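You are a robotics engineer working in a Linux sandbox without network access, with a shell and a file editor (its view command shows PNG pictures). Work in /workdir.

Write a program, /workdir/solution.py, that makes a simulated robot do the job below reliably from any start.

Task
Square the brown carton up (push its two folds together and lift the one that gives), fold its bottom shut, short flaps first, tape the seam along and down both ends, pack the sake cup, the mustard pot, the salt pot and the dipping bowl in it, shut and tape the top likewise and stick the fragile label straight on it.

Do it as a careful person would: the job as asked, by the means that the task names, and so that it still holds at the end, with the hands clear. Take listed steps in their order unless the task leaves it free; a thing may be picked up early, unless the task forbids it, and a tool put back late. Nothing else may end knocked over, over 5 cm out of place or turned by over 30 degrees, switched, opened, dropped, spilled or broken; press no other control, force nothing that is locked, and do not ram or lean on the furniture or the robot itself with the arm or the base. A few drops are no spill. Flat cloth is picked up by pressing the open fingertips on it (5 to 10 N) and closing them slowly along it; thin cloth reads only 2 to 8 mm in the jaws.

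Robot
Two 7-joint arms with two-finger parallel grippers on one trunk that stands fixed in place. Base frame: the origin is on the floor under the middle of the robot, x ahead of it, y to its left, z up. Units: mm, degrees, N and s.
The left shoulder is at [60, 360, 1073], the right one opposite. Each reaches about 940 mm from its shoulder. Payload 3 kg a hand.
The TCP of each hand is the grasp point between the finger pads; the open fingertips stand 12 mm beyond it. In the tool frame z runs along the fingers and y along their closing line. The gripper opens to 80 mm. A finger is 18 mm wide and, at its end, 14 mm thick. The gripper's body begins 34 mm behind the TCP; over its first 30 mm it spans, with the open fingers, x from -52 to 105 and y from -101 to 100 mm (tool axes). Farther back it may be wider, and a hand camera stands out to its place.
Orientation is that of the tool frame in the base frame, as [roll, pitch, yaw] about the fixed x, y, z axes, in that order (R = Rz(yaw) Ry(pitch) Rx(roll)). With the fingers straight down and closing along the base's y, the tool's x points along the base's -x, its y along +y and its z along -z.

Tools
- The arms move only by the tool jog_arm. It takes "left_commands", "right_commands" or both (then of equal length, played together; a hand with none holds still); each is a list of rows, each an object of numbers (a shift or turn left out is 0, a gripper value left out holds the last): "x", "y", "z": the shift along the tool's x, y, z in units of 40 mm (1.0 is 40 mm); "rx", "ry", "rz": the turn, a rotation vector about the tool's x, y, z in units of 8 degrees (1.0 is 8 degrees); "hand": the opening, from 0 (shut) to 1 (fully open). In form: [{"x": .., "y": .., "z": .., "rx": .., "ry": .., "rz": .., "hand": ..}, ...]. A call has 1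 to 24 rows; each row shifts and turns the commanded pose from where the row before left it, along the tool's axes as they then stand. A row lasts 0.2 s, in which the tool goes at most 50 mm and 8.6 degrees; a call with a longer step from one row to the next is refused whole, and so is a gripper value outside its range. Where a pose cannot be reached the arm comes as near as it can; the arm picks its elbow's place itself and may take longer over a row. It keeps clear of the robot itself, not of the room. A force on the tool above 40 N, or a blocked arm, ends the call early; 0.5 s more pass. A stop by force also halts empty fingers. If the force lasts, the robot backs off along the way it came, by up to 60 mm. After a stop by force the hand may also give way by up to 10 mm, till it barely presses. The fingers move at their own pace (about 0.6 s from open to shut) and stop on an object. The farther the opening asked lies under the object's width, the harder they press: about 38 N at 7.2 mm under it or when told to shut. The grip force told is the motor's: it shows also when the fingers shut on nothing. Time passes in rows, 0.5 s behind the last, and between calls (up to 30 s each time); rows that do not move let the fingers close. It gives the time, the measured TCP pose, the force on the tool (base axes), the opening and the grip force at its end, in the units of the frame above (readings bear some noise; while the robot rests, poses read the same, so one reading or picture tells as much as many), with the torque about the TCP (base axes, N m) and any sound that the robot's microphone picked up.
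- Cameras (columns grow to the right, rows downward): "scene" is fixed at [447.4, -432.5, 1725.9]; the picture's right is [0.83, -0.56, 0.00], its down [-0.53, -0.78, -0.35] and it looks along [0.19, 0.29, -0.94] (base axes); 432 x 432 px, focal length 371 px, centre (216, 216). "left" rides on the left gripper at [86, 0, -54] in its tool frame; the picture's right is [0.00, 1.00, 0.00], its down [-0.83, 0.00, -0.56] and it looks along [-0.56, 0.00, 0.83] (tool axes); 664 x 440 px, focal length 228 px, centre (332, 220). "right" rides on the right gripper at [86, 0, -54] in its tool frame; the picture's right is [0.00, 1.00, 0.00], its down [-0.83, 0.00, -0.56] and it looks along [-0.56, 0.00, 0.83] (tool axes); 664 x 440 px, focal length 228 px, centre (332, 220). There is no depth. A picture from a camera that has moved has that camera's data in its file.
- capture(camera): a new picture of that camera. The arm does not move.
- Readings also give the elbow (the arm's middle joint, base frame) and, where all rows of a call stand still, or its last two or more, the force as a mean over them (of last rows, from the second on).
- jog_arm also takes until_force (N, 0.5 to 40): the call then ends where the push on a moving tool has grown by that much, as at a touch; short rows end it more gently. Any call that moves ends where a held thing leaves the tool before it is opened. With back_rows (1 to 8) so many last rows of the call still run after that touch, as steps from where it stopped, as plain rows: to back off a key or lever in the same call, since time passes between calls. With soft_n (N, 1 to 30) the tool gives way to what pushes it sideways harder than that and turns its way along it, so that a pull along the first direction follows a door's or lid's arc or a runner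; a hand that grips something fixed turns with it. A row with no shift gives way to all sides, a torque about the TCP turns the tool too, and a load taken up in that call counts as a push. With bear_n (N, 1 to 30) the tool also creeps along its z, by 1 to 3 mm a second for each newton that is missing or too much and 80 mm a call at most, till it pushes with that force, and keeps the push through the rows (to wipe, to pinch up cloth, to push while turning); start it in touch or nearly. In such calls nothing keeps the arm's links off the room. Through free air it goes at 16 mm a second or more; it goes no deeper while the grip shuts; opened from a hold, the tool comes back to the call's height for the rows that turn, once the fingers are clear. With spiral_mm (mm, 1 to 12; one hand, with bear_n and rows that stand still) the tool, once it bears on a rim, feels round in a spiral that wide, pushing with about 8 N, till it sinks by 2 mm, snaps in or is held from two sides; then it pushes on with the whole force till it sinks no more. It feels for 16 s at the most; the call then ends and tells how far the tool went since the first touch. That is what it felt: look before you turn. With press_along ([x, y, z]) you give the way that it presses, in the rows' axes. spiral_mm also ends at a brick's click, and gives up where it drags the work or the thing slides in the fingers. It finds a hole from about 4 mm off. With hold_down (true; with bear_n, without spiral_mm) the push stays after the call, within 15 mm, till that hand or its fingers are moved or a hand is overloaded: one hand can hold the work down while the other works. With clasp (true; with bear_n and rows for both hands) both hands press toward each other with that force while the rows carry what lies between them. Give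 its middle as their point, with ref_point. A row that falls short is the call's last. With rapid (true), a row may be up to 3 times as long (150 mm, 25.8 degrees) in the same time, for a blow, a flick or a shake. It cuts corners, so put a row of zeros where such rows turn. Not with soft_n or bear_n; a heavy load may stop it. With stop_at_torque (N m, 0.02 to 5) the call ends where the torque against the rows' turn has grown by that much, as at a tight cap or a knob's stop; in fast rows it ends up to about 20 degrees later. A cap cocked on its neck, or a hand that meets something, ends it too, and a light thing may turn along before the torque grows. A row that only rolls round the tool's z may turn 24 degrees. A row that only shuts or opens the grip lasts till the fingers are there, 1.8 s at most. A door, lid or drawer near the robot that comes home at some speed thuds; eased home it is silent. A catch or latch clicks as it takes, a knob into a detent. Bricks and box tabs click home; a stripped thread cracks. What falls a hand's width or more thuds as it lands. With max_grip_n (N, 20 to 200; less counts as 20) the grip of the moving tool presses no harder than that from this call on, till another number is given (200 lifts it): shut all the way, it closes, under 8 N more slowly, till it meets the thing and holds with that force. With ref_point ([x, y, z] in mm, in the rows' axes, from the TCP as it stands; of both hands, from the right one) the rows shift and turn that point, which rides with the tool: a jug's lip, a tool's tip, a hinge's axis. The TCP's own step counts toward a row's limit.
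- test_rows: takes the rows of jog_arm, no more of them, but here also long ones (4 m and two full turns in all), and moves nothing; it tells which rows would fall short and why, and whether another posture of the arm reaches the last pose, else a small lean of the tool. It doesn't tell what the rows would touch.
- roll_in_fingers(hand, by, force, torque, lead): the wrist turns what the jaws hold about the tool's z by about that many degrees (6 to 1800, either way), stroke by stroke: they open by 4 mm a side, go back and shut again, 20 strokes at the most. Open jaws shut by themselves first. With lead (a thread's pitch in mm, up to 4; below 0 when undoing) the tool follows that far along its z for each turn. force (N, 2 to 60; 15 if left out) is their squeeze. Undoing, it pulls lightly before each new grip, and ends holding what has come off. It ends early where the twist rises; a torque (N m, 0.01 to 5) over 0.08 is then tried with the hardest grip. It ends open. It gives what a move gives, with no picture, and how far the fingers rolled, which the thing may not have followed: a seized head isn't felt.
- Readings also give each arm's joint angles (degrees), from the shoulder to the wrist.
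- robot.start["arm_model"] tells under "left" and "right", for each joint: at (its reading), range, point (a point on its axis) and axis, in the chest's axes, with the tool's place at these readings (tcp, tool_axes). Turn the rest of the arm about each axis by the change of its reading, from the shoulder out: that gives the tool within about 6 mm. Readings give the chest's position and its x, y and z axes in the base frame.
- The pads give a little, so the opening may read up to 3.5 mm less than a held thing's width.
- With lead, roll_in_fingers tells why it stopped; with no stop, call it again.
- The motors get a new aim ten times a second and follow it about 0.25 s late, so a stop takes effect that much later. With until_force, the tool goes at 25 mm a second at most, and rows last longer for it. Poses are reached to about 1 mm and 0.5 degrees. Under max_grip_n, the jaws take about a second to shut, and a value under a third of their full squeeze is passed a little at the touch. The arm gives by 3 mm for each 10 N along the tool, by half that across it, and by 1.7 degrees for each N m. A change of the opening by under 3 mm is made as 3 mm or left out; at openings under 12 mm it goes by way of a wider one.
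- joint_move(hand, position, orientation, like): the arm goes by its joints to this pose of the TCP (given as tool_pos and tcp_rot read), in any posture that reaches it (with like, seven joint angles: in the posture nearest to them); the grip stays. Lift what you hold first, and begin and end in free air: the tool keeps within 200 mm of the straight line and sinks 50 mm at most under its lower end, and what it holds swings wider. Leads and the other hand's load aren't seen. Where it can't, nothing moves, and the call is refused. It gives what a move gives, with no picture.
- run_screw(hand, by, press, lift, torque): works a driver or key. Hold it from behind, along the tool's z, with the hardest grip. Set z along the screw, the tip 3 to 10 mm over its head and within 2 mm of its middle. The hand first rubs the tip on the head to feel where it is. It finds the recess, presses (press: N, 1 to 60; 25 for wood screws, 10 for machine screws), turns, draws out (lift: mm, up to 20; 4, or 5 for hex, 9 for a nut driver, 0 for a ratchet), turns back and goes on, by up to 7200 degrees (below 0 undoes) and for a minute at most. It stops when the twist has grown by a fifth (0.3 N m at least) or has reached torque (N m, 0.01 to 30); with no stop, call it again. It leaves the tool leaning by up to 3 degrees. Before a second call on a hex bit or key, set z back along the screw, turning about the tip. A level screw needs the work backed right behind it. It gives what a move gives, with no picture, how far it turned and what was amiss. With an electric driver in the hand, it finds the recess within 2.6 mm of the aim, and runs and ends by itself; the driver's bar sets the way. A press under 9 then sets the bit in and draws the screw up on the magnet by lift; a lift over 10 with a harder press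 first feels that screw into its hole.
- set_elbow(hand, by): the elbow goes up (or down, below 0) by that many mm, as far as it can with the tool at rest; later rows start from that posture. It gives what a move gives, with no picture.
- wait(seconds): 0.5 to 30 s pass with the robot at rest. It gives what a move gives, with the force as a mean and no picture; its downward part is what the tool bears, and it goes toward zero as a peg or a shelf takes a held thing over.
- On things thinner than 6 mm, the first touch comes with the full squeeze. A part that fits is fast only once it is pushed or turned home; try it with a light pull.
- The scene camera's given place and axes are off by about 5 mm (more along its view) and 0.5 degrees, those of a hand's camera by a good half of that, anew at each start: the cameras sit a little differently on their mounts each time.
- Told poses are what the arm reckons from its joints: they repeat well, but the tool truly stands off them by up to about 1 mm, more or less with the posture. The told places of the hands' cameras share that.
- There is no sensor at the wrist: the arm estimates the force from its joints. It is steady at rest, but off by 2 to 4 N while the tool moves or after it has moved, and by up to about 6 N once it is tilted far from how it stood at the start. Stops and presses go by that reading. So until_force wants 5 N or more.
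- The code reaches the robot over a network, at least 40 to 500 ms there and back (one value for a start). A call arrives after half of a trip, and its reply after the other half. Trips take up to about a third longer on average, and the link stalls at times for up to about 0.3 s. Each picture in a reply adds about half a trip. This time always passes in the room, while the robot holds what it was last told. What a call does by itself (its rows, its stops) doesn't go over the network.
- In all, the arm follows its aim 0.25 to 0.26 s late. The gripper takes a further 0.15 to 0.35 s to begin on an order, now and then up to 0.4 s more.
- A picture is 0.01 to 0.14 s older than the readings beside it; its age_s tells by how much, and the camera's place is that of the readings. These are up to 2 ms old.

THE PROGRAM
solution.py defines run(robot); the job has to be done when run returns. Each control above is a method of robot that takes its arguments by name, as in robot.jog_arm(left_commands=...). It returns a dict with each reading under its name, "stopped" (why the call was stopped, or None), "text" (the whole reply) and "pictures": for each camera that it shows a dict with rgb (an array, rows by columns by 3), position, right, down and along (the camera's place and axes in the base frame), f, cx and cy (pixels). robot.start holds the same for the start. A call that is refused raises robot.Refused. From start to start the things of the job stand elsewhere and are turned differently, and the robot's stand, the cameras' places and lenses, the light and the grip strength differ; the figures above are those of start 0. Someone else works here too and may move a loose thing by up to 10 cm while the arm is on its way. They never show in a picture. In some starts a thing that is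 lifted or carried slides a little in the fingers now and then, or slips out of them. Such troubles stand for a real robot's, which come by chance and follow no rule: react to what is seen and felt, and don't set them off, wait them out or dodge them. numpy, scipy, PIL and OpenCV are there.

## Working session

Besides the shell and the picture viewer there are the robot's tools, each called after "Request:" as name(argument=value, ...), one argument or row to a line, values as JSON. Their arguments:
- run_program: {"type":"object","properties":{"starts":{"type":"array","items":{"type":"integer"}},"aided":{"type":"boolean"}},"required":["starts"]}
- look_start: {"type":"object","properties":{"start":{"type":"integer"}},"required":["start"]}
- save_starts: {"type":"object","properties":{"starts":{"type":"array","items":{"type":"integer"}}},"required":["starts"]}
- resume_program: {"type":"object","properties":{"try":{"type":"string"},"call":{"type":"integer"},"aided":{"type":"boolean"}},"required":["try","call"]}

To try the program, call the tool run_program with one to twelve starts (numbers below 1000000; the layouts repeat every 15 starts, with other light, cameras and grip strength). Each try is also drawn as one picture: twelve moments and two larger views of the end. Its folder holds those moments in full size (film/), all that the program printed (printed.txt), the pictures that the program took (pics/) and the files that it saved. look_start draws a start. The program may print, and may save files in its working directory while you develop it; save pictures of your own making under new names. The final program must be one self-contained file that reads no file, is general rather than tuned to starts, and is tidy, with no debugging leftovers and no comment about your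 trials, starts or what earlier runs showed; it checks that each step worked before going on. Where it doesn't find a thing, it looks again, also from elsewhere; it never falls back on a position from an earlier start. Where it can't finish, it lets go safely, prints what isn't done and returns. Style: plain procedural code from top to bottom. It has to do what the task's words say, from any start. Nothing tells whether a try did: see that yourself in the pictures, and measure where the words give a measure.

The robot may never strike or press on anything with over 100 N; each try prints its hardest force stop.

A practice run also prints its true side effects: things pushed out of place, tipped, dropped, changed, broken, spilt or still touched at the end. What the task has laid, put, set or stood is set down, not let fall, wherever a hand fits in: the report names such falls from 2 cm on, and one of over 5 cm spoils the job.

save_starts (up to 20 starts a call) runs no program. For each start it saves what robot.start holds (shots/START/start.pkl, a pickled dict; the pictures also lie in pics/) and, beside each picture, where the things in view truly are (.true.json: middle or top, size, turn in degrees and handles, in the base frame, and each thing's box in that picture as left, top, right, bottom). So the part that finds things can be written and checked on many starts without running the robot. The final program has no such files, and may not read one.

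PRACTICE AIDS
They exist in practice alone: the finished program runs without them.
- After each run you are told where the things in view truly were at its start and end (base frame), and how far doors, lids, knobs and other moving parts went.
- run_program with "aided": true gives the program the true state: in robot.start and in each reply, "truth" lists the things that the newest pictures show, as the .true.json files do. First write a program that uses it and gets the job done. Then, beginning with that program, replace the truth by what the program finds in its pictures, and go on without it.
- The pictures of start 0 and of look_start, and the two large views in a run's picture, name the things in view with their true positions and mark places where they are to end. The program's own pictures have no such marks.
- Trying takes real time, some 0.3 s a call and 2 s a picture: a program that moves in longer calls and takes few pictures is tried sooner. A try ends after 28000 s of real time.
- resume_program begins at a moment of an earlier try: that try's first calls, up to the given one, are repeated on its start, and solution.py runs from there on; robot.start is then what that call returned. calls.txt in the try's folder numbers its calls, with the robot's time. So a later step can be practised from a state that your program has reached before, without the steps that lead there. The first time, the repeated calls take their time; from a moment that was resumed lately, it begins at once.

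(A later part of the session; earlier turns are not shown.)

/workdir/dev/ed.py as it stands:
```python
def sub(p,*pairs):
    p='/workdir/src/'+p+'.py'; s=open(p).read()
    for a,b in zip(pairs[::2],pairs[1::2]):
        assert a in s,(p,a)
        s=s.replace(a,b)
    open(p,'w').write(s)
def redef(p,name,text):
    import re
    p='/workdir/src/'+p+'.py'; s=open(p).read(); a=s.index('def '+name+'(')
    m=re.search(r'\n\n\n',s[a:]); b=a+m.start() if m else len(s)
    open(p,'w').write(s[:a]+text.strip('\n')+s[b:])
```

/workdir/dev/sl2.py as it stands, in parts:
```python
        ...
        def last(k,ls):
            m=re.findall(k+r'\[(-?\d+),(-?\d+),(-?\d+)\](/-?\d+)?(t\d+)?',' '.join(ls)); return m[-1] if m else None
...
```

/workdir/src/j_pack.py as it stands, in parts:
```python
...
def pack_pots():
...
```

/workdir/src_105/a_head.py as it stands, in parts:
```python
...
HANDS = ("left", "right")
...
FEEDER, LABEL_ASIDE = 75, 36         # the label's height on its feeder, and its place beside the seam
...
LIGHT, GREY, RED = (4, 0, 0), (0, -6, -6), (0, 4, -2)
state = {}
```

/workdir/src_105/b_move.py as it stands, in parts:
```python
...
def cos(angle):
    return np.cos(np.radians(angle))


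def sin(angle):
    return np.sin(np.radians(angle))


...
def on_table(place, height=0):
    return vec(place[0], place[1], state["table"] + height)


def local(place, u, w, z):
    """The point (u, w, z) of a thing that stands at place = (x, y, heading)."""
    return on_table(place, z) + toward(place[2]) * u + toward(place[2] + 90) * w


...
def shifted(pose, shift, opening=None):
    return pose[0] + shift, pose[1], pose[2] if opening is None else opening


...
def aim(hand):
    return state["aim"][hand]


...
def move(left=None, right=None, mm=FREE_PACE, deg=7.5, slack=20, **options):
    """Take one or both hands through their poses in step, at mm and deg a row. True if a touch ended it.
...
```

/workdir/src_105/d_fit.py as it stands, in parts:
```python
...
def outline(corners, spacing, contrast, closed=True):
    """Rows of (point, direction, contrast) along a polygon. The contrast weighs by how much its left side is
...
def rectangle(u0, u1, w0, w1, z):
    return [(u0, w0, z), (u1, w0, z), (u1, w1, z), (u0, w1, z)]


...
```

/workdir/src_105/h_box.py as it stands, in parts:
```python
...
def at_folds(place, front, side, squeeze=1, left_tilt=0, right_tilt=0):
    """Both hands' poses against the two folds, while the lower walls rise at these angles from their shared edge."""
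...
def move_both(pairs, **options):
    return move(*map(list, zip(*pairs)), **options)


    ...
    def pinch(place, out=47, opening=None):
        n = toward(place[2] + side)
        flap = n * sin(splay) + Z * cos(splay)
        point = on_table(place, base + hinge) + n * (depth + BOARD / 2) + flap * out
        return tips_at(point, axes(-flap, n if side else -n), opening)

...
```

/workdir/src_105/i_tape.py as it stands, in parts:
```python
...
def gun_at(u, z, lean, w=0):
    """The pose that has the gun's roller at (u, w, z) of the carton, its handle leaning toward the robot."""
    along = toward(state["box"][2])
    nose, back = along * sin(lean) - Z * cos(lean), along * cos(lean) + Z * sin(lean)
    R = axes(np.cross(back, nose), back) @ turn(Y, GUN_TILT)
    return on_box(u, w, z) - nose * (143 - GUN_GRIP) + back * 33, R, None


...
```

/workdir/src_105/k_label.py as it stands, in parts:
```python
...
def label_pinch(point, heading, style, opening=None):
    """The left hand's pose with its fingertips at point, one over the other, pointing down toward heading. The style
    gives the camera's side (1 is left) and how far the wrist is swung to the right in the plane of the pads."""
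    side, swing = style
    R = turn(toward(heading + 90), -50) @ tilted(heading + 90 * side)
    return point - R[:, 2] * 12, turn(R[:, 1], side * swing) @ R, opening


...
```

```bash
cd /workdir/dev; for b in 106_start144 107_start139; do echo $b; grep -E "set_in:(10|12|13)|push_to_end:(6|7)|seen_in" ../runs/$b/log.txt | sed -E 's/\| *L\[[^]]*\][^ ]*//' | cut -c1-230; done
```

```text
106_start144
200 set_in:10 R[2,-1,5]w49  C[603,-260,792]/85/90 bt=-43 ft=-51 lt=-28 lw=88 cup[637,-283,774]t18
201 set_in:12 R[0,-2,1]w60  C[603,-260,792]/85/90 bt=-43 ft=-50 lt=-28 lw=88 cup[636,-285,767]t11
202 set_in:13 R[0,-2,0]w60  C[603,-260,792]/86/90 bt=-43 ft=-44 lt=-28 lw=88
205 push_to_end:6 R[0,0,1]w0  C[603,-261,792]/86/90 bt=-43 ft=-44 lt=-28 lw=88 cup[637,-307,768]
206 push_to_end:7 R[0,0,1]w56  C[603,-261,792]/86/90 bt=-43 ft=-44 lt=-28 lw=88 cup[638,-336,768]
   seen_in_box ['sake cup'] -> 75.52930435101737
224 set_in:10 R[-1,0,0]w53 stopped in row 12 (right hand): the force on the tool changed by as much as was asked; the commanded pose now lies on the row's li C[603,-261,792]/86/90 ft=-44 lw=88 rt=-27 must[647,-238,779]t16 cup[639,
225 set_in:12 R[-1,0,0]w64  C[603,-261,792]/86/90 ft=-44 lw=88 rt=-27 must[647,-237,768]t11
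226 set_in:13 R[-1,-1,1]w64  C[603,-261,792]/86/90 ft=-44 lw=88 rt=-27
229 push_to_end:6 R[1,-1,2]w0  C[604,-259,792]/86/90 ft=-44 lw=88 rt=-27 must[651,-212,769] cup[639,-333,768]
230 push_to_end:7 R[2,-1,2]w56  C[604,-259,792]/86/90 ft=-44 lw=88 rt=-27 must[657,-186,769]
   seen_in_box ['mustard pot'] -> -74.16634928497632
258 set_in:10 R[1,-1,2]w54  C[604,-259,792]/86/90 bt=-43 ft=-50 lt=-28 lw=88 salt[640,-259,764]
259 set_in:12 R[1,-2,1]w66  C[604,-258,792]/86/90 bt=-43 ft=-50 lt=-28 lw=88 must[658,-182,769] cup[638,-336,768] salt[639,-258,763]
260 set_in:13 R[-1,-1,0]w66  C[604,-258,792]/86/90 bt=-43 ft=-44 lt=-28 lw=88
291 set_in:10 R[0,-1,0]w54 the right forearm leant on something, up to 4 N C[613,-267,792]/91/90 bt=-43 ft=-76 lt=-28 lw=88 bowl[704,-263,762] must[661,-187,769] cup[654,-342,768] salt[649,-265,763]
292 set_in:12 R[0,-1,0]w65  C[614,-267,792]/91/90 bt=-43 ft=-76 lt=-28 lw=88 bowl[704,-263,761] salt[649,-264,763]
293 set_in:13 R[0,-2,0]w65  C[614,-267,792]/91/90 bt=-43 ft=-44 lt=-28 lw=88
   seen_in_box ['sake cup'] -> 77.95763927693305
   seen_in_box ['mustard pot'] -> -79.12486047060698
   seen_in_box ['salt pot'] -> -1.1906896518020365
   seen_in_box ['dipping bowl'] -> -1.1437527355457078
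107_start139
208 set_in:10 R[1,1,8]w50  C[603,-171,792]/84/90 bt=-43 ft=-51 lt=-28 lw=88 cup[635,-196,773]t17
209 set_in:12 R[0,0,2]w61  C[603,-172,792]/85/90 bt=-43 ft=-51 lt=-28 lw=88 cup[634,-198,767]t11
210 set_in:13 R[-1,1,-1]w61  C[602,-172,792]/85/90 bt=-43 ft=-44 lt=-28 lw=88
213 push_to_end:6 R[-2,1,0]w0  C[602,-170,792]/85/90 bt=-43 ft=-44 lt=-28 lw=88 cup[634,-217,768]
214 push_to_end:7 R[-2,1,0]w56  C[602,-170,792]/85/90 bt=-43 ft=-44 lt=-28 lw=88 cup[634,-247,768]
   seen_in_box ['sake cup'] -> 79.40152520181493
245 set_in:10 R[0,0,1]w53 stopped in row 12 (right hand): the force on the tool changed by as much as was asked; the commanded pose now lies on the row's li C[602,-168,792]/85/90 bt=-43 ft=-44 lt=-28 lw=88 must[645,-145,778]t17 cu
246 set_in:12 R[-1,-1,2]w64  C[602,-167,792]/85/90 bt=-43 ft=-44 lt=-28 lw=88 must[645,-141,768]t14 cup[634,-244,768]
247 set_in:13 R[-1,0,0]w64  C[602,-167,792]/85/90 bt=-43 ft=-44 lt=-28 lw=88
250 push_to_end:6 R[-2,-1,0]w0  C[602,-168,792]/85/90 bt=-43 ft=-44 lt=-28 lw=88 must[648,-119,769]
251 push_to_end:7 R[-2,-1,0]w56  C[602,-166,792]/85/90 bt=-43 ft=-44 lt=-28 lw=88 must[651,-91,769]
   seen_in_box ['mustard pot'] -> -75.85873192922952
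280 set_in:10 R[0,0,4]w54  C[602,-166,792]/85/90 bt=-43 ft=-47 lt=-28 lw=88 salt[639,-166,763]t1
281 set_in:12 R[0,0,3]w65  C[602,-166,792]/85/90 bt=-43 ft=-47 lt=-28 lw=88 salt[638,-166,763]
282 set_in:13 R[-1,-1,-1]w65  C[602,-166,792]/85/90 bt=-43 ft=-44 lt=-28 lw=88 cup[634,-243,768]
296 set_in:10 R[2,-2,0]w54  C[612,-174,792]/89/90 bt=-43 ft=-79 lw=88 bowl[705,-172,763]t1 must[656,-95,769] cup[649,-249,768] salt[648,-171,763]
297 set_in:12 R[2,-2,0]w65 the right forearm leant on something, up to 4 N C[613,-174,792]/89/90 bt=-43 ft=-79 lw=88 bowl[705,-173,761] salt[649,-171,763]
298 set_in:13 R[1,-2,-3]w65  C[613,-174,792]/89/90 bt=-43 ft=-44 lw=88
   seen_in_box ['sake cup'] -> 80.06397997557147
   seen_in_box ['mustard pot'] -> -75.1814598259161
   seen_in_box ['salt pot'] -> 0.6417537080081597
   seen_in_box ['dipping bowl'] -> 1.1352202087337548
```

```bash
cd /workdir && cp src_105/j_pack.py src/j_pack.py && cd dev && python3 - <<'E'
from ed import sub
sub('j_pack', '''def pack_pots():
''','''def pack_pots():
    """The lowest pot goes in first, since the gripper dips over it with the second; the slimmest goes in last."""
''')
E
cd .. && cat src/[a-y]_*.py > solution.py && python3 - <<'E'
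import ast,re,collections
s=open('/workdir/solution.py').read(); t=ast.parse(s)
names=collections.Counter(re.findall(r'[A-Za-z_][A-Za-z_0-9]*',s))
defs=[n.name for n in t.body if isinstance(n,(ast.FunctionDef,ast.ClassDef))]
consts=[x.id for n in t.body if isinstance(n,ast.Assign) for tg in n.targets for x in ast.walk(tg) if isinstance(x,ast.Name)]
print('unused',[d for d in defs+consts if names[d]<2])
print('dups',[k for k,v in collections.Counter(defs).items() if v>1])
print('lines',s.count('\n'),'longest',max(map(len,s.split('\n'))), 'over130',sum(len(l)>130 for l in s.split('\n')))
for f in ast.walk(t):
    if isinstance(f,ast.FunctionDef):
        loads={x.id for x in ast.walk(f) if isinstance(x,ast.Name) and isinstance(x.ctx,ast.Load)}
        st={x.id for x in ast.walk(f) if isinstance(x,ast.Name) and isinstance(x.ctx,ast.Store)}|{a.arg for a in f.args.args}
        un=[v for v in st-loads if v!='_']
        if un: print(f.name,un)
print(re.findall(r'.*(?:print|open\(|truth|trial|start \d).*',s))
E
python3 -m pyflakes solution.py 2>&1 | head
```

```text
unused []
dups []
lines 1760 longest 145 over130 11
['            print(f"Stopped by {problem!r}. Not done:", ", ".join(left.__name__.replace("_", " ") for left in STEPS[index:]))', '    print("The carton is packed, taped and labelled.")']
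python3.13: No module named pyflakes
```

```bash
cd /workdir && awk 'length>130 {print FILENAME": "$0}' src/*.py
```

```text
src/e_find.py:     edges = np.vstack([outline(rectangle(-57, 57, -38, 38, height), 19, LIGHT), outline(rectangle(25, 52, -33, 33, height), 19, RED)])
src/f_survey.py:         state["card"] = {hand: np.median(np.vstack([colours(view, card) for view in views[k::2]]), 0) for k, hand in enumerate(HANDS)}
src/g_pots.py:     spots = vec(*[(x, y, state["table"] + 30, POT_RADIUS) for x in np.arange(front, 860, 12) for y in np.arange(-60, state["rolls"][0], 12)])
src/h_box.py:     move_both([at_folds(middle, *shape) for shape in ((52, 52, 1, 28, 15), (58, 58, 1, 30, 18), (67, 67, 1, 30, 20))], mm=9, deg=4)
src/h_box.py:     lowering = [(0, 56, 56, 28, 15), (0.1, 46, 56, 28, 10), (0.3, 35, 66, 30, 5), (0.5, 25, 75, 30, 0), (0.75, 14, 85, 30, 0), (1, 6, 91, 30, 0)]
src/h_box.py:     move([shifted(aim("left"), -u * 40 + Z * 10), shifted(aim("left"), -u * 50 + Z * 230)], shifted(aim("right"), u * 20 + Z * 80), mm=20)
src/h_box.py:         point = on_table(grip + (local(goal, 40, 76.75, 0) - grip) * part, 223 * sin(90 * part) + level * cos(90 * part) + 4 + 12 * part)
src/h_box.py:             done = min(np.linspace(0, 1, 21), key=lambda part: np.linalg.norm(pinch(start + (goal - start) * part)[0] - aim("right")[0]))
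src/h_box.py:     move(**{hand: [long_plough(base, side, angle) for angle in np.linspace(start, 96, 10)] for hand, side in sides.items()}, mm=6, deg=4)
src/i_tape.py:     move(right=[gun_at(end + 7 * cos(a), top + 7 * sin(a), 5 + a / 9) for a in (30, 60, 90)] + [gun_at(end - 20, top + 7, 15)], mm=3)
src/k_label.py:     move(left=[label_pinch(local(place, u, 0, FEEDER + z), place[2], style) for u, z in ((-66, 3), (bite - 61, 3), (bite - 57, 8))], mm=5)
```

```bash
cd /workdir/dev && python3 - <<'E'
from ed import sub
sub('e_find','''LIGHT), outline(rectangle(25, 52, -33, 33, height), 19, RED)])''','''LIGHT),
                       outline(rectangle(25, 52, -33, 33, height), 19, RED)])''')
sub('f_survey','''views[k::2]]), 0) for k, hand in enumerate(HANDS)}''','''views[k::2]]), 0)
                         for k, hand in enumerate(HANDS)}''')
sub('g_pots','''POT_RADIUS) for x in np.arange(front, 860, 12) for y in''','''POT_RADIUS)
                  for x in np.arange(front, 860, 12) for y in''')
sub('h_box','''    move_both([at_folds(middle, *shape) for shape in ((52, 52, 1, 28, 15), (58, 58, 1, 30, 18), (67, 67, 1, 30, 20))], mm=9, deg=4)
''','''    overbent = [(52, 52, 1, 28, 15), (58, 58, 1, 30, 18), (67, 67, 1, 30, 20)]
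    move_both([at_folds(middle, *shape) for shape in overbent], mm=9, deg=4)
''',
'''(0.5, 25, 75, 30, 0), (0.75, 14''','''(0.5, 25, 75, 30, 0),
                (0.75, 14''',
'''-u * 50 + Z * 230)], shifted(aim("right"), u * 20''','''-u * 50 + Z * 230)],
         shifted(aim("right"), u * 20''',
'''        point = on_table(grip + (local(goal, 40, 76.75, 0) - grip) * part, 223 * sin(90 * part) + level * cos(90 * part) + 4 + 12 * part)
''','''        height = 223 * sin(90 * part) + level * cos(90 * part) + 4 + 12 * part
        point = on_table(grip + (local(goal, 40, 76.75, 0) - grip) * part, height)
''',
'''            done = min(np.linspace(0, 1, 21), key=lambda part: np.linalg.norm(pinch(start + (goal - start) * part)[0] - aim("right")[0]))
            state["box"] = start + (goal - start) * done
''','''            state["box"] = min(np.linspace(start, goal, 21), key=lambda place: np.linalg.norm(pinch(place)[0] - aim("right")[0]))
''',
'''move(right=[shifted(pinch(start + (goal - start) * part), Z) for part in np.linspace(0, 1, 8)], mm=15, deg=5)''',
'''move(right=[shifted(pinch(place), Z) for place in np.linspace(start, goal, 8)], mm=15, deg=5)''',
'''np.linspace(start, 96, 10)] for hand, side in sides.items()}, mm=6''','''np.linspace(start, 96, 10)]
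            for hand, side in sides.items()}, mm=6''')
sub('i_tape','''    move(right=[gun_at(end + 7 * cos(a), top + 7 * sin(a), 5 + a / 9) for a in (30, 60, 90)] + [gun_at(end - 20, top + 7, 15)], mm=3)
''','''    corner = [gun_at(end + 7 * cos(a), top + 7 * sin(a), 5 + a / 9) for a in (30, 60, 90)]
    move(right=[*corner, gun_at(end - 20, top + 7, 15)], mm=3)
''')
sub('k_label','''    move(left=[label_pinch(local(place, u, 0, FEEDER + z), place[2], style) for u, z in ((-66, 3), (bite - 61, 3), (bite - 57, 8))], mm=5)
''','''    onto_label = (-66, 3), (bite - 61, 3), (bite - 57, 8)
    move(left=[label_pinch(local(place, u, 0, FEEDER + z), place[2], style) for u, z in onto_label], mm=5)
''')
sub('y_run','except (RuntimeError, robot.Refused) as problem','except (RuntimeError, ValueError, robot.Refused) as problem')
E
cd .. && awk 'length>130 {print FILENAME": "$0}' src/*.py; cp -r src src_108; dev/build
```

```text
built 1856
```

Request:
run_program(
  starts=[147,148,149,150,151,152,153,154,155,156,157,158],
  aided=true,
)

```text
start 147: the program ran to its end; ended at 1284 s after 442 calls; force stops 0; side effects: none; picture: runs/108_start147/film.png
truly, at the start (base frame, mm): brown carton middle [736.0, -35.0, 742.0], turned -82.0 degrees; sake cup middle [728.0, 129.0, 760.0], turned 131.0 degrees; brown carton inside top [692.0, -41.0, 818.0], turned -82.0 degrees; mustard pot middle [748.0, 405.0, 761.0], turned -166.0 degrees; salt pot middle [661.0, 399.0, 759.0], turned -73.0 degrees; dipping bowl middle [656.0, 264.0, 757.0], turned 8.0 degrees; fragile label middle [873.0, 322.0, 815.0], turned -120.0 degrees; brown carton left bottom flap middle [648.0, -17.0, 748.0], turned to 0.0 degrees (shut 90.0, open 0.0); brown carton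 front bottom flap middle [648.0, -47.0, 742.0], turned to 0.0 degrees (shut 90.0, open 0.0); label feeder middle [895.0, 309.0, 777.0], turned -120.0 degrees; brown carton back bottom flap middle [668.0, -196.0, 751.0], turned to 0.0 degrees (shut 90.0, open 0.0)
truly, at the end (base frame, mm): brown carton middle [653.0, -247.0, 792.0], turned 160.0 degrees; fragile label middle [692.0, -142.0, 845.0], turned -110.0 degrees; red tape gun middle [787.0, -420.0, 769.0], turned -10.0 degrees; brown carton front top flap middle [667.0, -212.0, 843.0], turned to 90.1 degrees (shut 90.0, open 0.0); brown carton left top flap middle [741.0, -199.0, 839.0], turned to 89.9 degrees (shut 90.0, open 0.0); brown carton right top flap middle [613.0, -149.0, 839.0], turned to 89.9 degrees (shut 90.0, open 0.0); brown carton left wall middle [777.0, -211.0, 792.0], turned to 87.5 degrees (shut 90.0, open 0.0); brown carton back top flap middle [687.0, -137.0, 843.0], turned to 90.2 degrees (shut 90.0, open 0.0); brown carton right wall middle [577.0, -137.0, 792.0], turned to 87.5 degrees (shut 90.0, open 0.0); brown carton back wall middle [700.0, -101.0, 792.0], turned to 92.5 degrees (shut 90.0, open 0.0)
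truly, parts that move: brown carton left bottom flap turns from 90 (shut) to 0 (open) degrees: 0 at the start, 0 to 144.4 on the way, 89.7 at the end; brown carton front bottom flap turns from 90 (shut) to 0 (open) degrees: 0 at the start, -0.2 to 90.3 on the way, 90 at the end; brown carton back bottom flap turns from 90 (shut) to 0 (open) degrees: 0 at the start, -2.1 to 90.3 on the way, 90 at the end; brown carton back wall turns from 90 (shut) to 0 (open) degrees: 178 at the start, 45.4 to 178 on the way, 92.5 at the end; brown carton left wall turns from 90 (shut) to 0 (open) degrees: 2 at the start, 2 to 134.6 on the way, 87.5 at the end; brown carton left top flap turns from 90 (shut) to 0 (open) degrees: 0 at the start, -58.4 to 128.3 on the way, 89.9 at the end; brown carton back top flap turns from 90 (shut) to 0 (open) degrees: 0 at the start, -88.1 to 90.3 on the way, 90.2 at the end; brown carton front top flap turns from 90 (shut) to 0 (open) degrees: 0 at the start, -89 to 90.5 on the way, 90.1 at the end
OK to return_gun 442

start 148: the program ran to its end; ended at 363 s after 132 calls; force stops 1, the hardest at 40 N; side effects: pk carton back bottom is still touched; pk gun is still touched; picture: runs/108_start148/film.png
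truly, at the start (base frame, mm): brown carton middle [731.0, -73.0, 742.0], turned -93.0 degrees; sake cup middle [625.0, 235.0, 760.0], turned 134.0 degrees; brown carton inside top [686.0, -71.0, 818.0], turned -93.0 degrees; mustard pot middle [718.0, 243.0, 761.0], turned -49.0 degrees; salt pot middle [894.0, 91.0, 759.0], turned -24.0 degrees; dipping bowl middle [649.0, 121.0, 757.0], turned 172.0 degrees; fragile label middle [862.0, 282.0, 815.0], turned -81.0 degrees; brown carton back bottom flap middle [634.0, -218.0, 751.0], turned to 0.0 degrees (shut 90.0, open 0.0); brown carton front bottom flap middle [642.0, -68.0, 742.0], turned to 0.0 degrees (shut 90.0, open 0.0); brown carton left bottom flap middle [648.0, -39.0, 748.0], turned to 0.0 degrees (shut 90.0, open 0.0); brown carton back wall middle [723.0, -223.0, 751.0], turned to 178.0 degrees (shut 90.0, open 0.0); brown carton left wall middle [733.0, -43.0, 748.0], turned to 2.0 degrees (shut 90.0, open 0.0); brown carton back top flap middle [811.0, -228.0, 751.0], turned to 0.0 degrees (shut 90.0, open 0.0); brown carton left top flap middle [817.0, -48.0, 748.0], turned to 0.0 degrees (shut 90.0, open 0.0); brown carton front top flap middle [820.0, -78.0, 742.0], turned to 0.0 degrees (shut 90.0, open 0.0)
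truly, at the end (base frame, mm): brown carton middle [645.0, -255.0, 866.0], turned -19.0 degrees; sake cup middle [625.0, 235.0, 760.0], turned 134.0 degrees; brown carton inside top [670.0, -182.0, 911.0], turned -19.0 degrees; mustard pot middle [718.0, 243.0, 761.0], turned -49.0 degrees; salt pot middle [894.0, 91.0, 759.0], turned -24.0 degrees; dipping bowl middle [649.0, 121.0, 757.0], turned 172.0 degrees; fragile label middle [862.0, 282.0, 815.0], turned -81.0 degrees; brown carton back bottom flap middle [689.0, -148.0, 917.0], turned to 90.3 degrees (shut 90.0, open 0.0); brown carton back wall middle [702.0, -112.0, 866.0], turned to 92.6 degrees (shut 90.0, open 0.0); red tape gun middle [786.0, -417.0, 885.0], turned 170.0 degrees; brown carton right bottom flap middle [739.0, -205.0, 913.0], turned to 90.0 degrees (shut 90.0, open 0.0); brown carton left bottom flap middle [608.0, -162.0, 913.0], turned to 90.0 degrees (shut 90.0, open 0.0); brown carton front bottom flap middle [657.0, -219.0, 917.0], turned to 90.2 degrees (shut 90.0, open 0.0); brown carton right wall middle [774.0, -219.0, 866.0], turned to 87.4 degrees (shut 90.0, open 0.0); brown carton left wall middle [573.0, -148.0, 866.0], turned to 87.4 degrees (shut 90.0, open 0.0); brown carton back top flap middle [702.0, -112.0, 778.0], turned to 0.6 degrees (shut 90.0, open 0.0)
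truly, parts that move: brown carton back bottom flap turns from 90 (shut) to 0 (open) degrees: 0 at the start, -2.2 to 90.3 on the way, 90.3 at the end; brown carton front bottom flap turns from 90 (shut) to 0 (open) degrees: 0 at the start, -0.1 to 90.3 on the way, 90.2 at the end; brown carton left bottom flap turns from 90 (shut) to 0 (open) degrees: 0 at the start, 0 to 145.2 on the way, 90 at the end; brown carton back wall turns from 90 (shut) to 0 (open) degrees: 178 at the start, 45.3 to 178 on the way, 92.6 at the end; brown carton left wall turns from 90 (shut) to 0 (open) degrees: 2 at the start, 2 to 134.7 on the way, 87.4 at the end; brown carton back top flap turns from 90 (shut) to 0 (open) degrees: 0 at the start, -0.6 to 0.6 on the way, 0.6 at the end; brown carton left top flap turns from 90 (shut) to 0 (open) degrees: 0 at the start, 0 to 0 on the way, 0 at the end; brown carton front top flap turns from 90 (shut) to 0 (open) degrees: 0 at the start, -0.6 to 0.7 on the way, 0.7 at the end
FAILED in tape_bottom 129 RuntimeError('stopped in row 22 (right hand): the force on the tool passed its limit at 40 N (the readings are from after the stop); the commanded pose is now the measured one')

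start 149: the program ran to its end; ended at 1150 s after 470 calls; force stops 0; side effects: none; picture: runs/108_start149/film.png
truly, at the start (base frame, mm): brown carton middle [762.0, -235.0, 742.0], turned -84.0 degrees; sake cup middle [676.0, -17.0, 760.0], turned 65.0 degrees; brown carton inside top [718.0, -240.0, 818.0], turned -84.0 degrees; mustard pot middle [789.0, -9.0, 761.0], turned 163.0 degrees; salt pot middle [754.0, 163.0, 759.0], turned -166.0 degrees; dipping bowl middle [722.0, 70.0, 757.0], turned 177.0 degrees; fragile label middle [892.0, 91.0, 815.0], turned -109.0 degrees; brown carton front bottom flap middle [674.0, -245.0, 742.0], turned to 0.0 degrees (shut 90.0, open 0.0); brown carton left bottom flap middle [674.0, -215.0, 748.0], turned to 0.0 degrees (shut 90.0, open 0.0); brown carton back bottom flap middle [691.0, -394.0, 751.0], turned to 0.0 degrees (shut 90.0, open 0.0); brown carton left wall middle [759.0, -205.0, 748.0], turned to 2.0 degrees (shut 90.0, open 0.0); brown carton back wall middle [779.0, -384.0, 751.0], turned to 178.0 degrees (shut 90.0, open 0.0)
truly, at the end (base frame, mm): brown carton middle [650.0, -248.0, 792.0], turned 160.0 degrees; fragile label middle [685.0, -141.0, 845.0], turned -111.0 degrees; red tape gun middle [927.0, -602.0, 769.0], turned -16.0 degrees; brown carton right top flap middle [610.0, -151.0, 839.0], turned to 89.9 degrees (shut 90.0, open 0.0); brown carton back top flap middle [685.0, -138.0, 843.0], turned to 90.2 degrees (shut 90.0, open 0.0); brown carton right wall middle [574.0, -139.0, 792.0], turned to 88.2 degrees (shut 90.0, open 0.0); brown carton front top flap middle [663.0, -213.0, 843.0], turned to 90.2 degrees (shut 90.0, open 0.0);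 brown carton back wall middle [699.0, -103.0, 792.0], turned to 91.8 degrees (shut 90.0, open 0.0); brown carton left top flap middle [738.0, -200.0, 839.0], turned to 89.9 degrees (shut 90.0, open 0.0); brown carton left wall middle [775.0, -212.0, 792.0], turned to 88.2 degrees (shut 90.0, open 0.0); carton leaflet middle [1057.0, -265.0, 873.0], turned -90.0 degrees
truly, parts that move: brown carton front bottom flap turns from 90 (shut) to 0 (open) degrees: 0 at the start, -0.2 to 90.3 on the way, 90 at the end; brown carton left bottom flap turns from 90 (shut) to 0 (open) degrees: 0 at the start, 0 to 141.7 on the way, 89.7 at the end; brown carton back bottom flap turns from 90 (shut) to 0 (open) degrees: 0 at the start, -2.1 to 90.3 on the way, 90 at the end; brown carton left wall turns from 90 (shut) to 0 (open) degrees: 2 at the start, 2 to 134.5 on the way, 88.2 at the end; brown carton back wall turns from 90 (shut) to 0 (open) degrees: 178 at the start, 45.5 to 178 on the way, 91.8 at the end; brown carton back top flap turns from 90 (shut) to 0 (open) degrees: 0 at the start, -87.5 to 90.3 on the way, 90.2 at the end; brown carton front top flap turns from 90 (shut) to 0 (open) degrees: 0 at the start, -88.9 to 90.3 on the way, 90.2 at the end; brown carton left top flap turns from 90 (shut) to 0 (open) degrees: 0 at the start, -61.3 to 124.8 on the way, 89.9 at the end
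OK to return_gun 470

start 150: the program ran to its end; ended at 1210 s after 428 calls; force stops 1, the hardest at 40 N; side effects: pk label is still touched; picture: runs/108_start150/film.png
truly, at the start (base frame, mm): brown carton middle [759.0, -274.0, 742.0], turned -83.0 degrees; sake cup middle [710.0, 59.0, 760.0], turned 129.0 degrees; brown carton inside top [715.0, -280.0, 818.0], turned -83.0 degrees; mustard pot middle [655.0, 155.0, 761.0], turned -132.0 degrees; salt pot middle [787.0, -99.0, 759.0], turned -110.0 degrees; dipping bowl middle [639.0, -90.0, 757.0], turned -165.0 degrees; fragile label middle [831.0, 96.0, 815.0], turned -88.0 degrees; label feeder middle [857.0, 97.0, 777.0], turned -88.0 degrees; brown carton back bottom flap middle [689.0, -434.0, 751.0], turned to 0.0 degrees (shut 90.0, open 0.0); brown carton front bottom flap middle [671.0, -285.0, 742.0], turned to 0.0 degrees (shut 90.0, open 0.0); brown carton left bottom flap middle [671.0, -255.0, 748.0], turned to 0.0 degrees (shut 90.0, open 0.0); brown carton right bottom flap middle [697.0, -463.0, 744.0], turned to -0.0 degrees (shut 90.0, open 0.0); brown carton back wall middle [777.0, -423.0, 751.0], turned to 178.0 degrees (shut 90.0, open 0.0); brown carton left wall middle [755.0, -244.0, 748.0], turned to 2.0 degrees (shut 90.0, open 0.0); brown carton right wall middle [781.0, -453.0, 744.0], turned to 2.0 degrees (shut 90.0, open 0.0)
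truly, at the end (base frame, mm): brown carton middle [651.0, -249.0, 792.0], turned 160.0 degrees; fragile label middle [835.0, 96.0, 827.0], turned -88.0 degrees; label feeder middle [857.0, 97.0, 777.0], turned -88.0 degrees; brown carton back wall middle [698.0, -103.0, 792.0], turned to 92.4 degrees (shut 90.0, open 0.0); brown carton back top flap middle [685.0, -138.0, 843.0], turned to 90.3 degrees (shut 90.0, open 0.0); brown carton left top flap middle [739.0, -201.0, 839.0], turned to 90.0 degrees (shut 90.0, open 0.0); brown carton right top flap middle [611.0, -150.0, 839.0], turned to 90.0 degrees (shut 90.0, open 0.0); brown carton left wall middle [775.0, -213.0, 792.0], turned to 87.6 degrees (shut 90.0, open 0.0); brown carton right wall middle [574.0, -139.0, 792.0], turned to 87.6 degrees (shut 90.0, open 0.0); brown carton front top flap middle [664.0, -213.0, 843.0], turned to 90.2 degrees (shut 90.0, open 0.0); string crock middle [1170.0, 100.0, 814.0], turned -90.0 degrees; carton leaflet middle [1041.0, -236.0, 873.0], turned -88.0 degrees
truly, parts that move: brown carton back bottom flap turns from 90 (shut) to 0 (open) degrees: 0 at the start, -2.2 to 90.3 on the way, 90 at the end; brown carton front bottom flap turns from 90 (shut) to 0 (open) degrees: 0 at the start, -0.1 to 90.3 on the way, 90 at the end; brown carton left bottom flap turns from 90 (shut) to 0 (open) degrees: 0 at the start, 0 to 145 on the way, 89.7 at the end; brown carton right bottom flap turns from 90 (shut) to 0 (open) degrees: -0 at the start, -0 to 146.9 on the way, 89.7 at the end; brown carton back wall turns from 90 (shut) to 0 (open) degrees: 178 at the start, 45.9 to 178 on the way, 92.4 at the end; brown carton left wall turns from 90 (shut) to 0 (open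) degrees: 2 at the start, 2 to 134.1 on the way, 87.6 at the end; brown carton right wall turns from 90 (shut) to 0 (open) degrees: 2 at the start, 2 to 134.1 on the way, 87.6 at the end; brown carton back top flap turns from 90 (shut) to 0 (open) degrees: 0 at the start, -87.5 to 90.3 on the way, 90.3 at the end
FAILED in stick_label 425 RuntimeError('stopped in row 1 (left hand): the force on the tool passed its limit at 40 N (the readings are from after the stop); the commanded pose is now the measured one')

start 151: the program ran to its end; ended at 1080 s after 428 calls; force stops 0; side effects: none; picture: runs/108_start151/film.png
truly, at the start (base frame, mm): brown carton middle [714.0, -143.0, 742.0], turned -80.0 degrees; sake cup middle [595.0, 59.0, 760.0], turned -89.0 degrees; brown carton inside top [670.0, -151.0, 818.0], turned -80.0 degrees; mustard pot middle [776.0, 181.0, 761.0], turned 35.0 degrees; salt pot middle [687.0, 32.0, 759.0], turned -87.0 degrees; dipping bowl middle [888.0, -37.0, 757.0], turned 157.0 degrees; fragile label middle [903.0, 106.0, 815.0], turned -105.0 degrees; brown carton left bottom flap middle [625.0, -129.0, 748.0], turned to 0.0 degrees (shut 90.0, open 0.0); brown carton front bottom flap middle [626.0, -159.0, 742.0], turned to 0.0 degrees (shut 90.0, open 0.0); brown carton back bottom flap middle [653.0, -307.0, 751.0], turned to 0.0 degrees (shut 90.0, open 0.0); brown carton left wall middle [708.0, -114.0, 748.0], turned to 2.0 degrees (shut 90.0, open 0.0); brown carton back wall middle [740.0, -291.0, 751.0], turned to 178.0 degrees (shut 90.0, open 0.0); label feeder middle [928.0, 100.0, 777.0], turned -105.0 degrees; brown carton left top flap middle [792.0, -98.0, 748.0], turned to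 0.0 degrees (shut 90.0, open 0.0); brown carton front top flap middle [801.0, -127.0, 742.0], turned to 0.0 degrees (shut 90.0, open 0.0); brown carton back top flap middle [828.0, -275.0, 751.0], turned to 0.0 degrees (shut 90.0, open 0.0)
truly, at the end (base frame, mm): brown carton middle [652.0, -250.0, 792.0], turned 160.0 degrees; fragile label middle [684.0, -142.0, 845.0], turned -111.0 degrees; red tape gun middle [854.0, -587.0, 769.0], turned -14.0 degrees; brown carton right top flap middle [612.0, -152.0, 839.0], turned to 89.9 degrees (shut 90.0, open 0.0); brown carton back top flap middle [686.0, -140.0, 843.0], turned to 90.3 degrees (shut 90.0, open 0.0); brown carton right wall middle [576.0, -141.0, 792.0], turned to 87.6 degrees (shut 90.0, open 0.0); brown carton front top flap middle [665.0, -215.0, 843.0], turned to 90.2 degrees (shut 90.0, open 0.0); brown carton back wall middle [699.0, -104.0, 792.0], turned to 92.4 degrees (shut 90.0, open 0.0); brown carton left top flap middle [740.0, -202.0, 839.0], turned to 89.9 degrees (shut 90.0, open 0.0); brown carton left wall middle [776.0, -214.0, 792.0], turned to 87.6 degrees (shut 90.0, open 0.0); scrap crock middle [1170.0, -600.0, 824.0], turned -90.0 degrees; carton leaflet middle [1043.0, -242.0, 873.0], turned -92.0 degrees
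truly, parts that move: brown carton left bottom flap turns from 90 (shut) to 0 (open) degrees: 0 at the start, 0 to 147.4 on the way, 89.7 at the end; brown carton front bottom flap turns from 90 (shut) to 0 (open) degrees: 0 at the start, -0.2 to 90.3 on the way, 90 at the end; brown carton back bottom flap turns from 90 (shut) to 0 (open) degrees: 0 at the start, -2.1 to 90.3 on the way, 90 at the end; brown carton left wall turns from 90 (shut) to 0 (open) degrees: 2 at the start, 2 to 133.9 on the way, 87.6 at the end; brown carton back wall turns from 90 (shut) to 0 (open) degrees: 178 at the start, 46.1 to 178 on the way, 92.4 at the end; brown carton left top flap turns from 90 (shut) to 0 (open) degrees: 0 at the start, -59 to 126.9 on the way, 89.9 at the end; brown carton front top flap turns from 90 (shut) to 0 (open) degrees: 0 at the start, -88.5 to 90.5 on the way, 90.2 at the end; brown carton back top flap turns from 90 (shut) to 0 (open) degrees: 0 at the start, -88.4 to 90.3 on the way, 90.3 at the end
OK to return_gun 428

start 152: the program ran to its end; ended at 1351 s after 529 calls; force stops 0; side effects: none; picture: runs/108_start152/film.png
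truly, at the start (base frame, mm): brown carton middle [712.0, -91.0, 742.0], turned -84.0 degrees; sake cup middle [866.0, 35.0, 760.0], turned 104.0 degrees; brown carton inside top [668.0, -95.0, 818.0], turned -84.0 degrees; mustard pot middle [576.0, 194.0, 761.0], turned -72.0 degrees; salt pot middle [733.0, 301.0, 759.0], turned 41.0 degrees; dipping bowl middle [766.0, 90.0, 757.0], turned -19.0 degrees; fragile label middle [887.0, 215.0, 815.0], turned -108.0 degrees; brown carton back bottom flap middle [641.0, -249.0, 751.0], turned to 0.0 degrees (shut 90.0, open 0.0); brown carton front bottom flap middle [624.0, -100.0, 742.0], turned to 0.0 degrees (shut 90.0, open 0.0); brown carton back wall middle [729.0, -240.0, 751.0], turned to 178.0 degrees (shut 90.0, open 0.0); brown carton left bottom flap middle [625.0, -70.0, 748.0], turned to 0.0 degrees (shut 90.0, open 0.0); brown carton left wall middle [709.0, -61.0, 748.0], turned to 2.0 degrees (shut 90.0, open 0.0); brown carton back top flap middle [817.0, -230.0, 751.0], turned to 0.0 degrees (shut 90.0, open 0.0); brown carton front top flap middle [801.0, -81.0, 742.0], turned to 0.0 degrees (shut 90.0, open 0.0); brown carton left top flap middle [794.0, -51.0, 748.0], turned to 0.0 degrees (shut 90.0, open 0.0); red tape gun middle [755.0, -463.0, 769.0], turned 10.0 degrees
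truly, at the end (base frame, mm): brown carton middle [652.0, -246.0, 792.0], turned 160.0 degrees; fragile label middle [690.0, -140.0, 845.0], turned -111.0 degrees; red tape gun middle [754.0, -462.0, 769.0], turned 10.0 degrees; brown carton right top flap middle [612.0, -148.0, 839.0], turned to 89.9 degrees (shut 90.0, open 0.0); brown carton back top flap middle [687.0, -136.0, 843.0], turned to 90.2 degrees (shut 90.0, open 0.0); brown carton front top flap middle [665.0, -210.0, 843.0], turned to 90.2 degrees (shut 90.0, open 0.0); brown carton left top flap middle [740.0, -198.0, 839.0], turned to 89.9 degrees (shut 90.0, open 0.0); brown carton right wall middle [576.0, -136.0, 792.0], turned to 88.0 degrees (shut 90.0, open 0.0); brown carton left wall middle [776.0, -210.0, 792.0], turned to 88.0 degrees (shut 90.0, open 0.0); brown carton back wall middle [700.0, -100.0, 792.0], turned to 92.0 degrees (shut 90.0, open 0.0)
truly, parts that move: brown carton back bottom flap turns from 90 (shut) to 0 (open) degrees: 0 at the start, -2.1 to 90.3 on the way, 90 at the end; brown carton front bottom flap turns from 90 (shut) to 0 (open) degrees: 0 at the start, -0.4 to 90.3 on the way, 90 at the end; brown carton back wall turns from 90 (shut) to 0 (open) degrees: 178 at the start, 45.4 to 178 on the way, 92 at the end; brown carton left bottom flap turns from 90 (shut) to 0 (open) degrees: 0 at the start, 0 to 143.5 on the way, 89.7 at the end; brown carton left wall turns from 90 (shut) to 0 (open) degrees: 2 at the start, 2 to 134.6 on the way, 88 at the end; brown carton back top flap turns from 90 (shut) to 0 (open) degrees: 0 at the start, -88.2 to 90.3 on the way, 90.2 at the end; brown carton front top flap turns from 90 (shut) to 0 (open) degrees: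 0 at the start, -90.2 to 90.5 on the way, 90.2 at the end; brown carton left top flap turns from 90 (shut) to 0 (open) degrees: 0 at the start, -61.4 to 125.6 on the way, 89.9 at the end
OK to return_gun 529

start 153: the program ran to its end; ended at 1292 s after 424 calls; force stops 0; side effects: none; picture: runs/108_start153/film.png
truly, at the start (base frame, mm): brown carton middle [712.0, -45.0, 742.0], turned -81.0 degrees; sake cup middle [661.0, 130.0, 760.0], turned 135.0 degrees; brown carton inside top [668.0, -52.0, 818.0], turned -81.0 degrees; mustard pot middle [667.0, 344.0, 761.0], turned -2.0 degrees; salt pot middle [657.0, 258.0, 759.0], turned -162.0 degrees; dipping bowl middle [762.0, 151.0, 757.0], turned 83.0 degrees; fragile label middle [864.0, 264.0, 815.0], turned -66.0 degrees; brown carton back bottom flap middle [648.0, -207.0, 751.0], turned to 0.0 degrees (shut 90.0, open 0.0); brown carton back wall middle [736.0, -193.0, 751.0], turned to 178.0 degrees (shut 90.0, open 0.0); brown carton front bottom flap middle [624.0, -59.0, 742.0], turned to 0.0 degrees (shut 90.0, open 0.0); brown carton left bottom flap middle [623.0, -29.0, 748.0], turned to 0.0 degrees (shut 90.0, open 0.0); brown carton left wall middle [707.0, -15.0, 748.0], turned to 2.0 degrees (shut 90.0, open 0.0); brown carton back top flap middle [824.0, -179.0, 751.0], turned to 0.0 degrees (shut 90.0, open 0.0); label feeder middle [888.0, 275.0, 777.0], turned -66.0 degrees; brown carton front top flap middle [800.0, -31.0, 742.0], turned to 0.0 degrees (shut 90.0, open 0.0); brown carton left top flap middle [791.0, -2.0, 748.0], turned to 0.0 degrees (shut 90.0, open 0.0)
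truly, at the end (base frame, mm): brown carton middle [655.0, -248.0, 792.0], turned 159.0 degrees; fragile label middle [691.0, -142.0, 845.0], turned -111.0 degrees; red tape gun middle [737.0, -456.0, 769.0], turned 14.0 degrees; brown carton right top flap middle [615.0, -150.0, 839.0], turned to 89.9 degrees (shut 90.0, open 0.0); brown carton front top flap middle [668.0, -213.0, 843.0], turned to 90.1 degrees (shut 90.0, open 0.0); brown carton back top flap middle [690.0, -138.0, 843.0], turned to 90.2 degrees (shut 90.0, open 0.0); brown carton left top flap middle [743.0, -201.0, 839.0], turned to 89.9 degrees (shut 90.0, open 0.0); brown carton right wall middle [579.0, -137.0, 792.0], turned to 87.6 degrees (shut 90.0, open 0.0); brown carton left wall middle [779.0, -213.0, 792.0], turned to 87.6 degrees (shut 90.0, open 0.0); brown carton back wall middle [703.0, -102.0, 792.0], turned to 92.4 degrees (shut 90.0, open 0.0)
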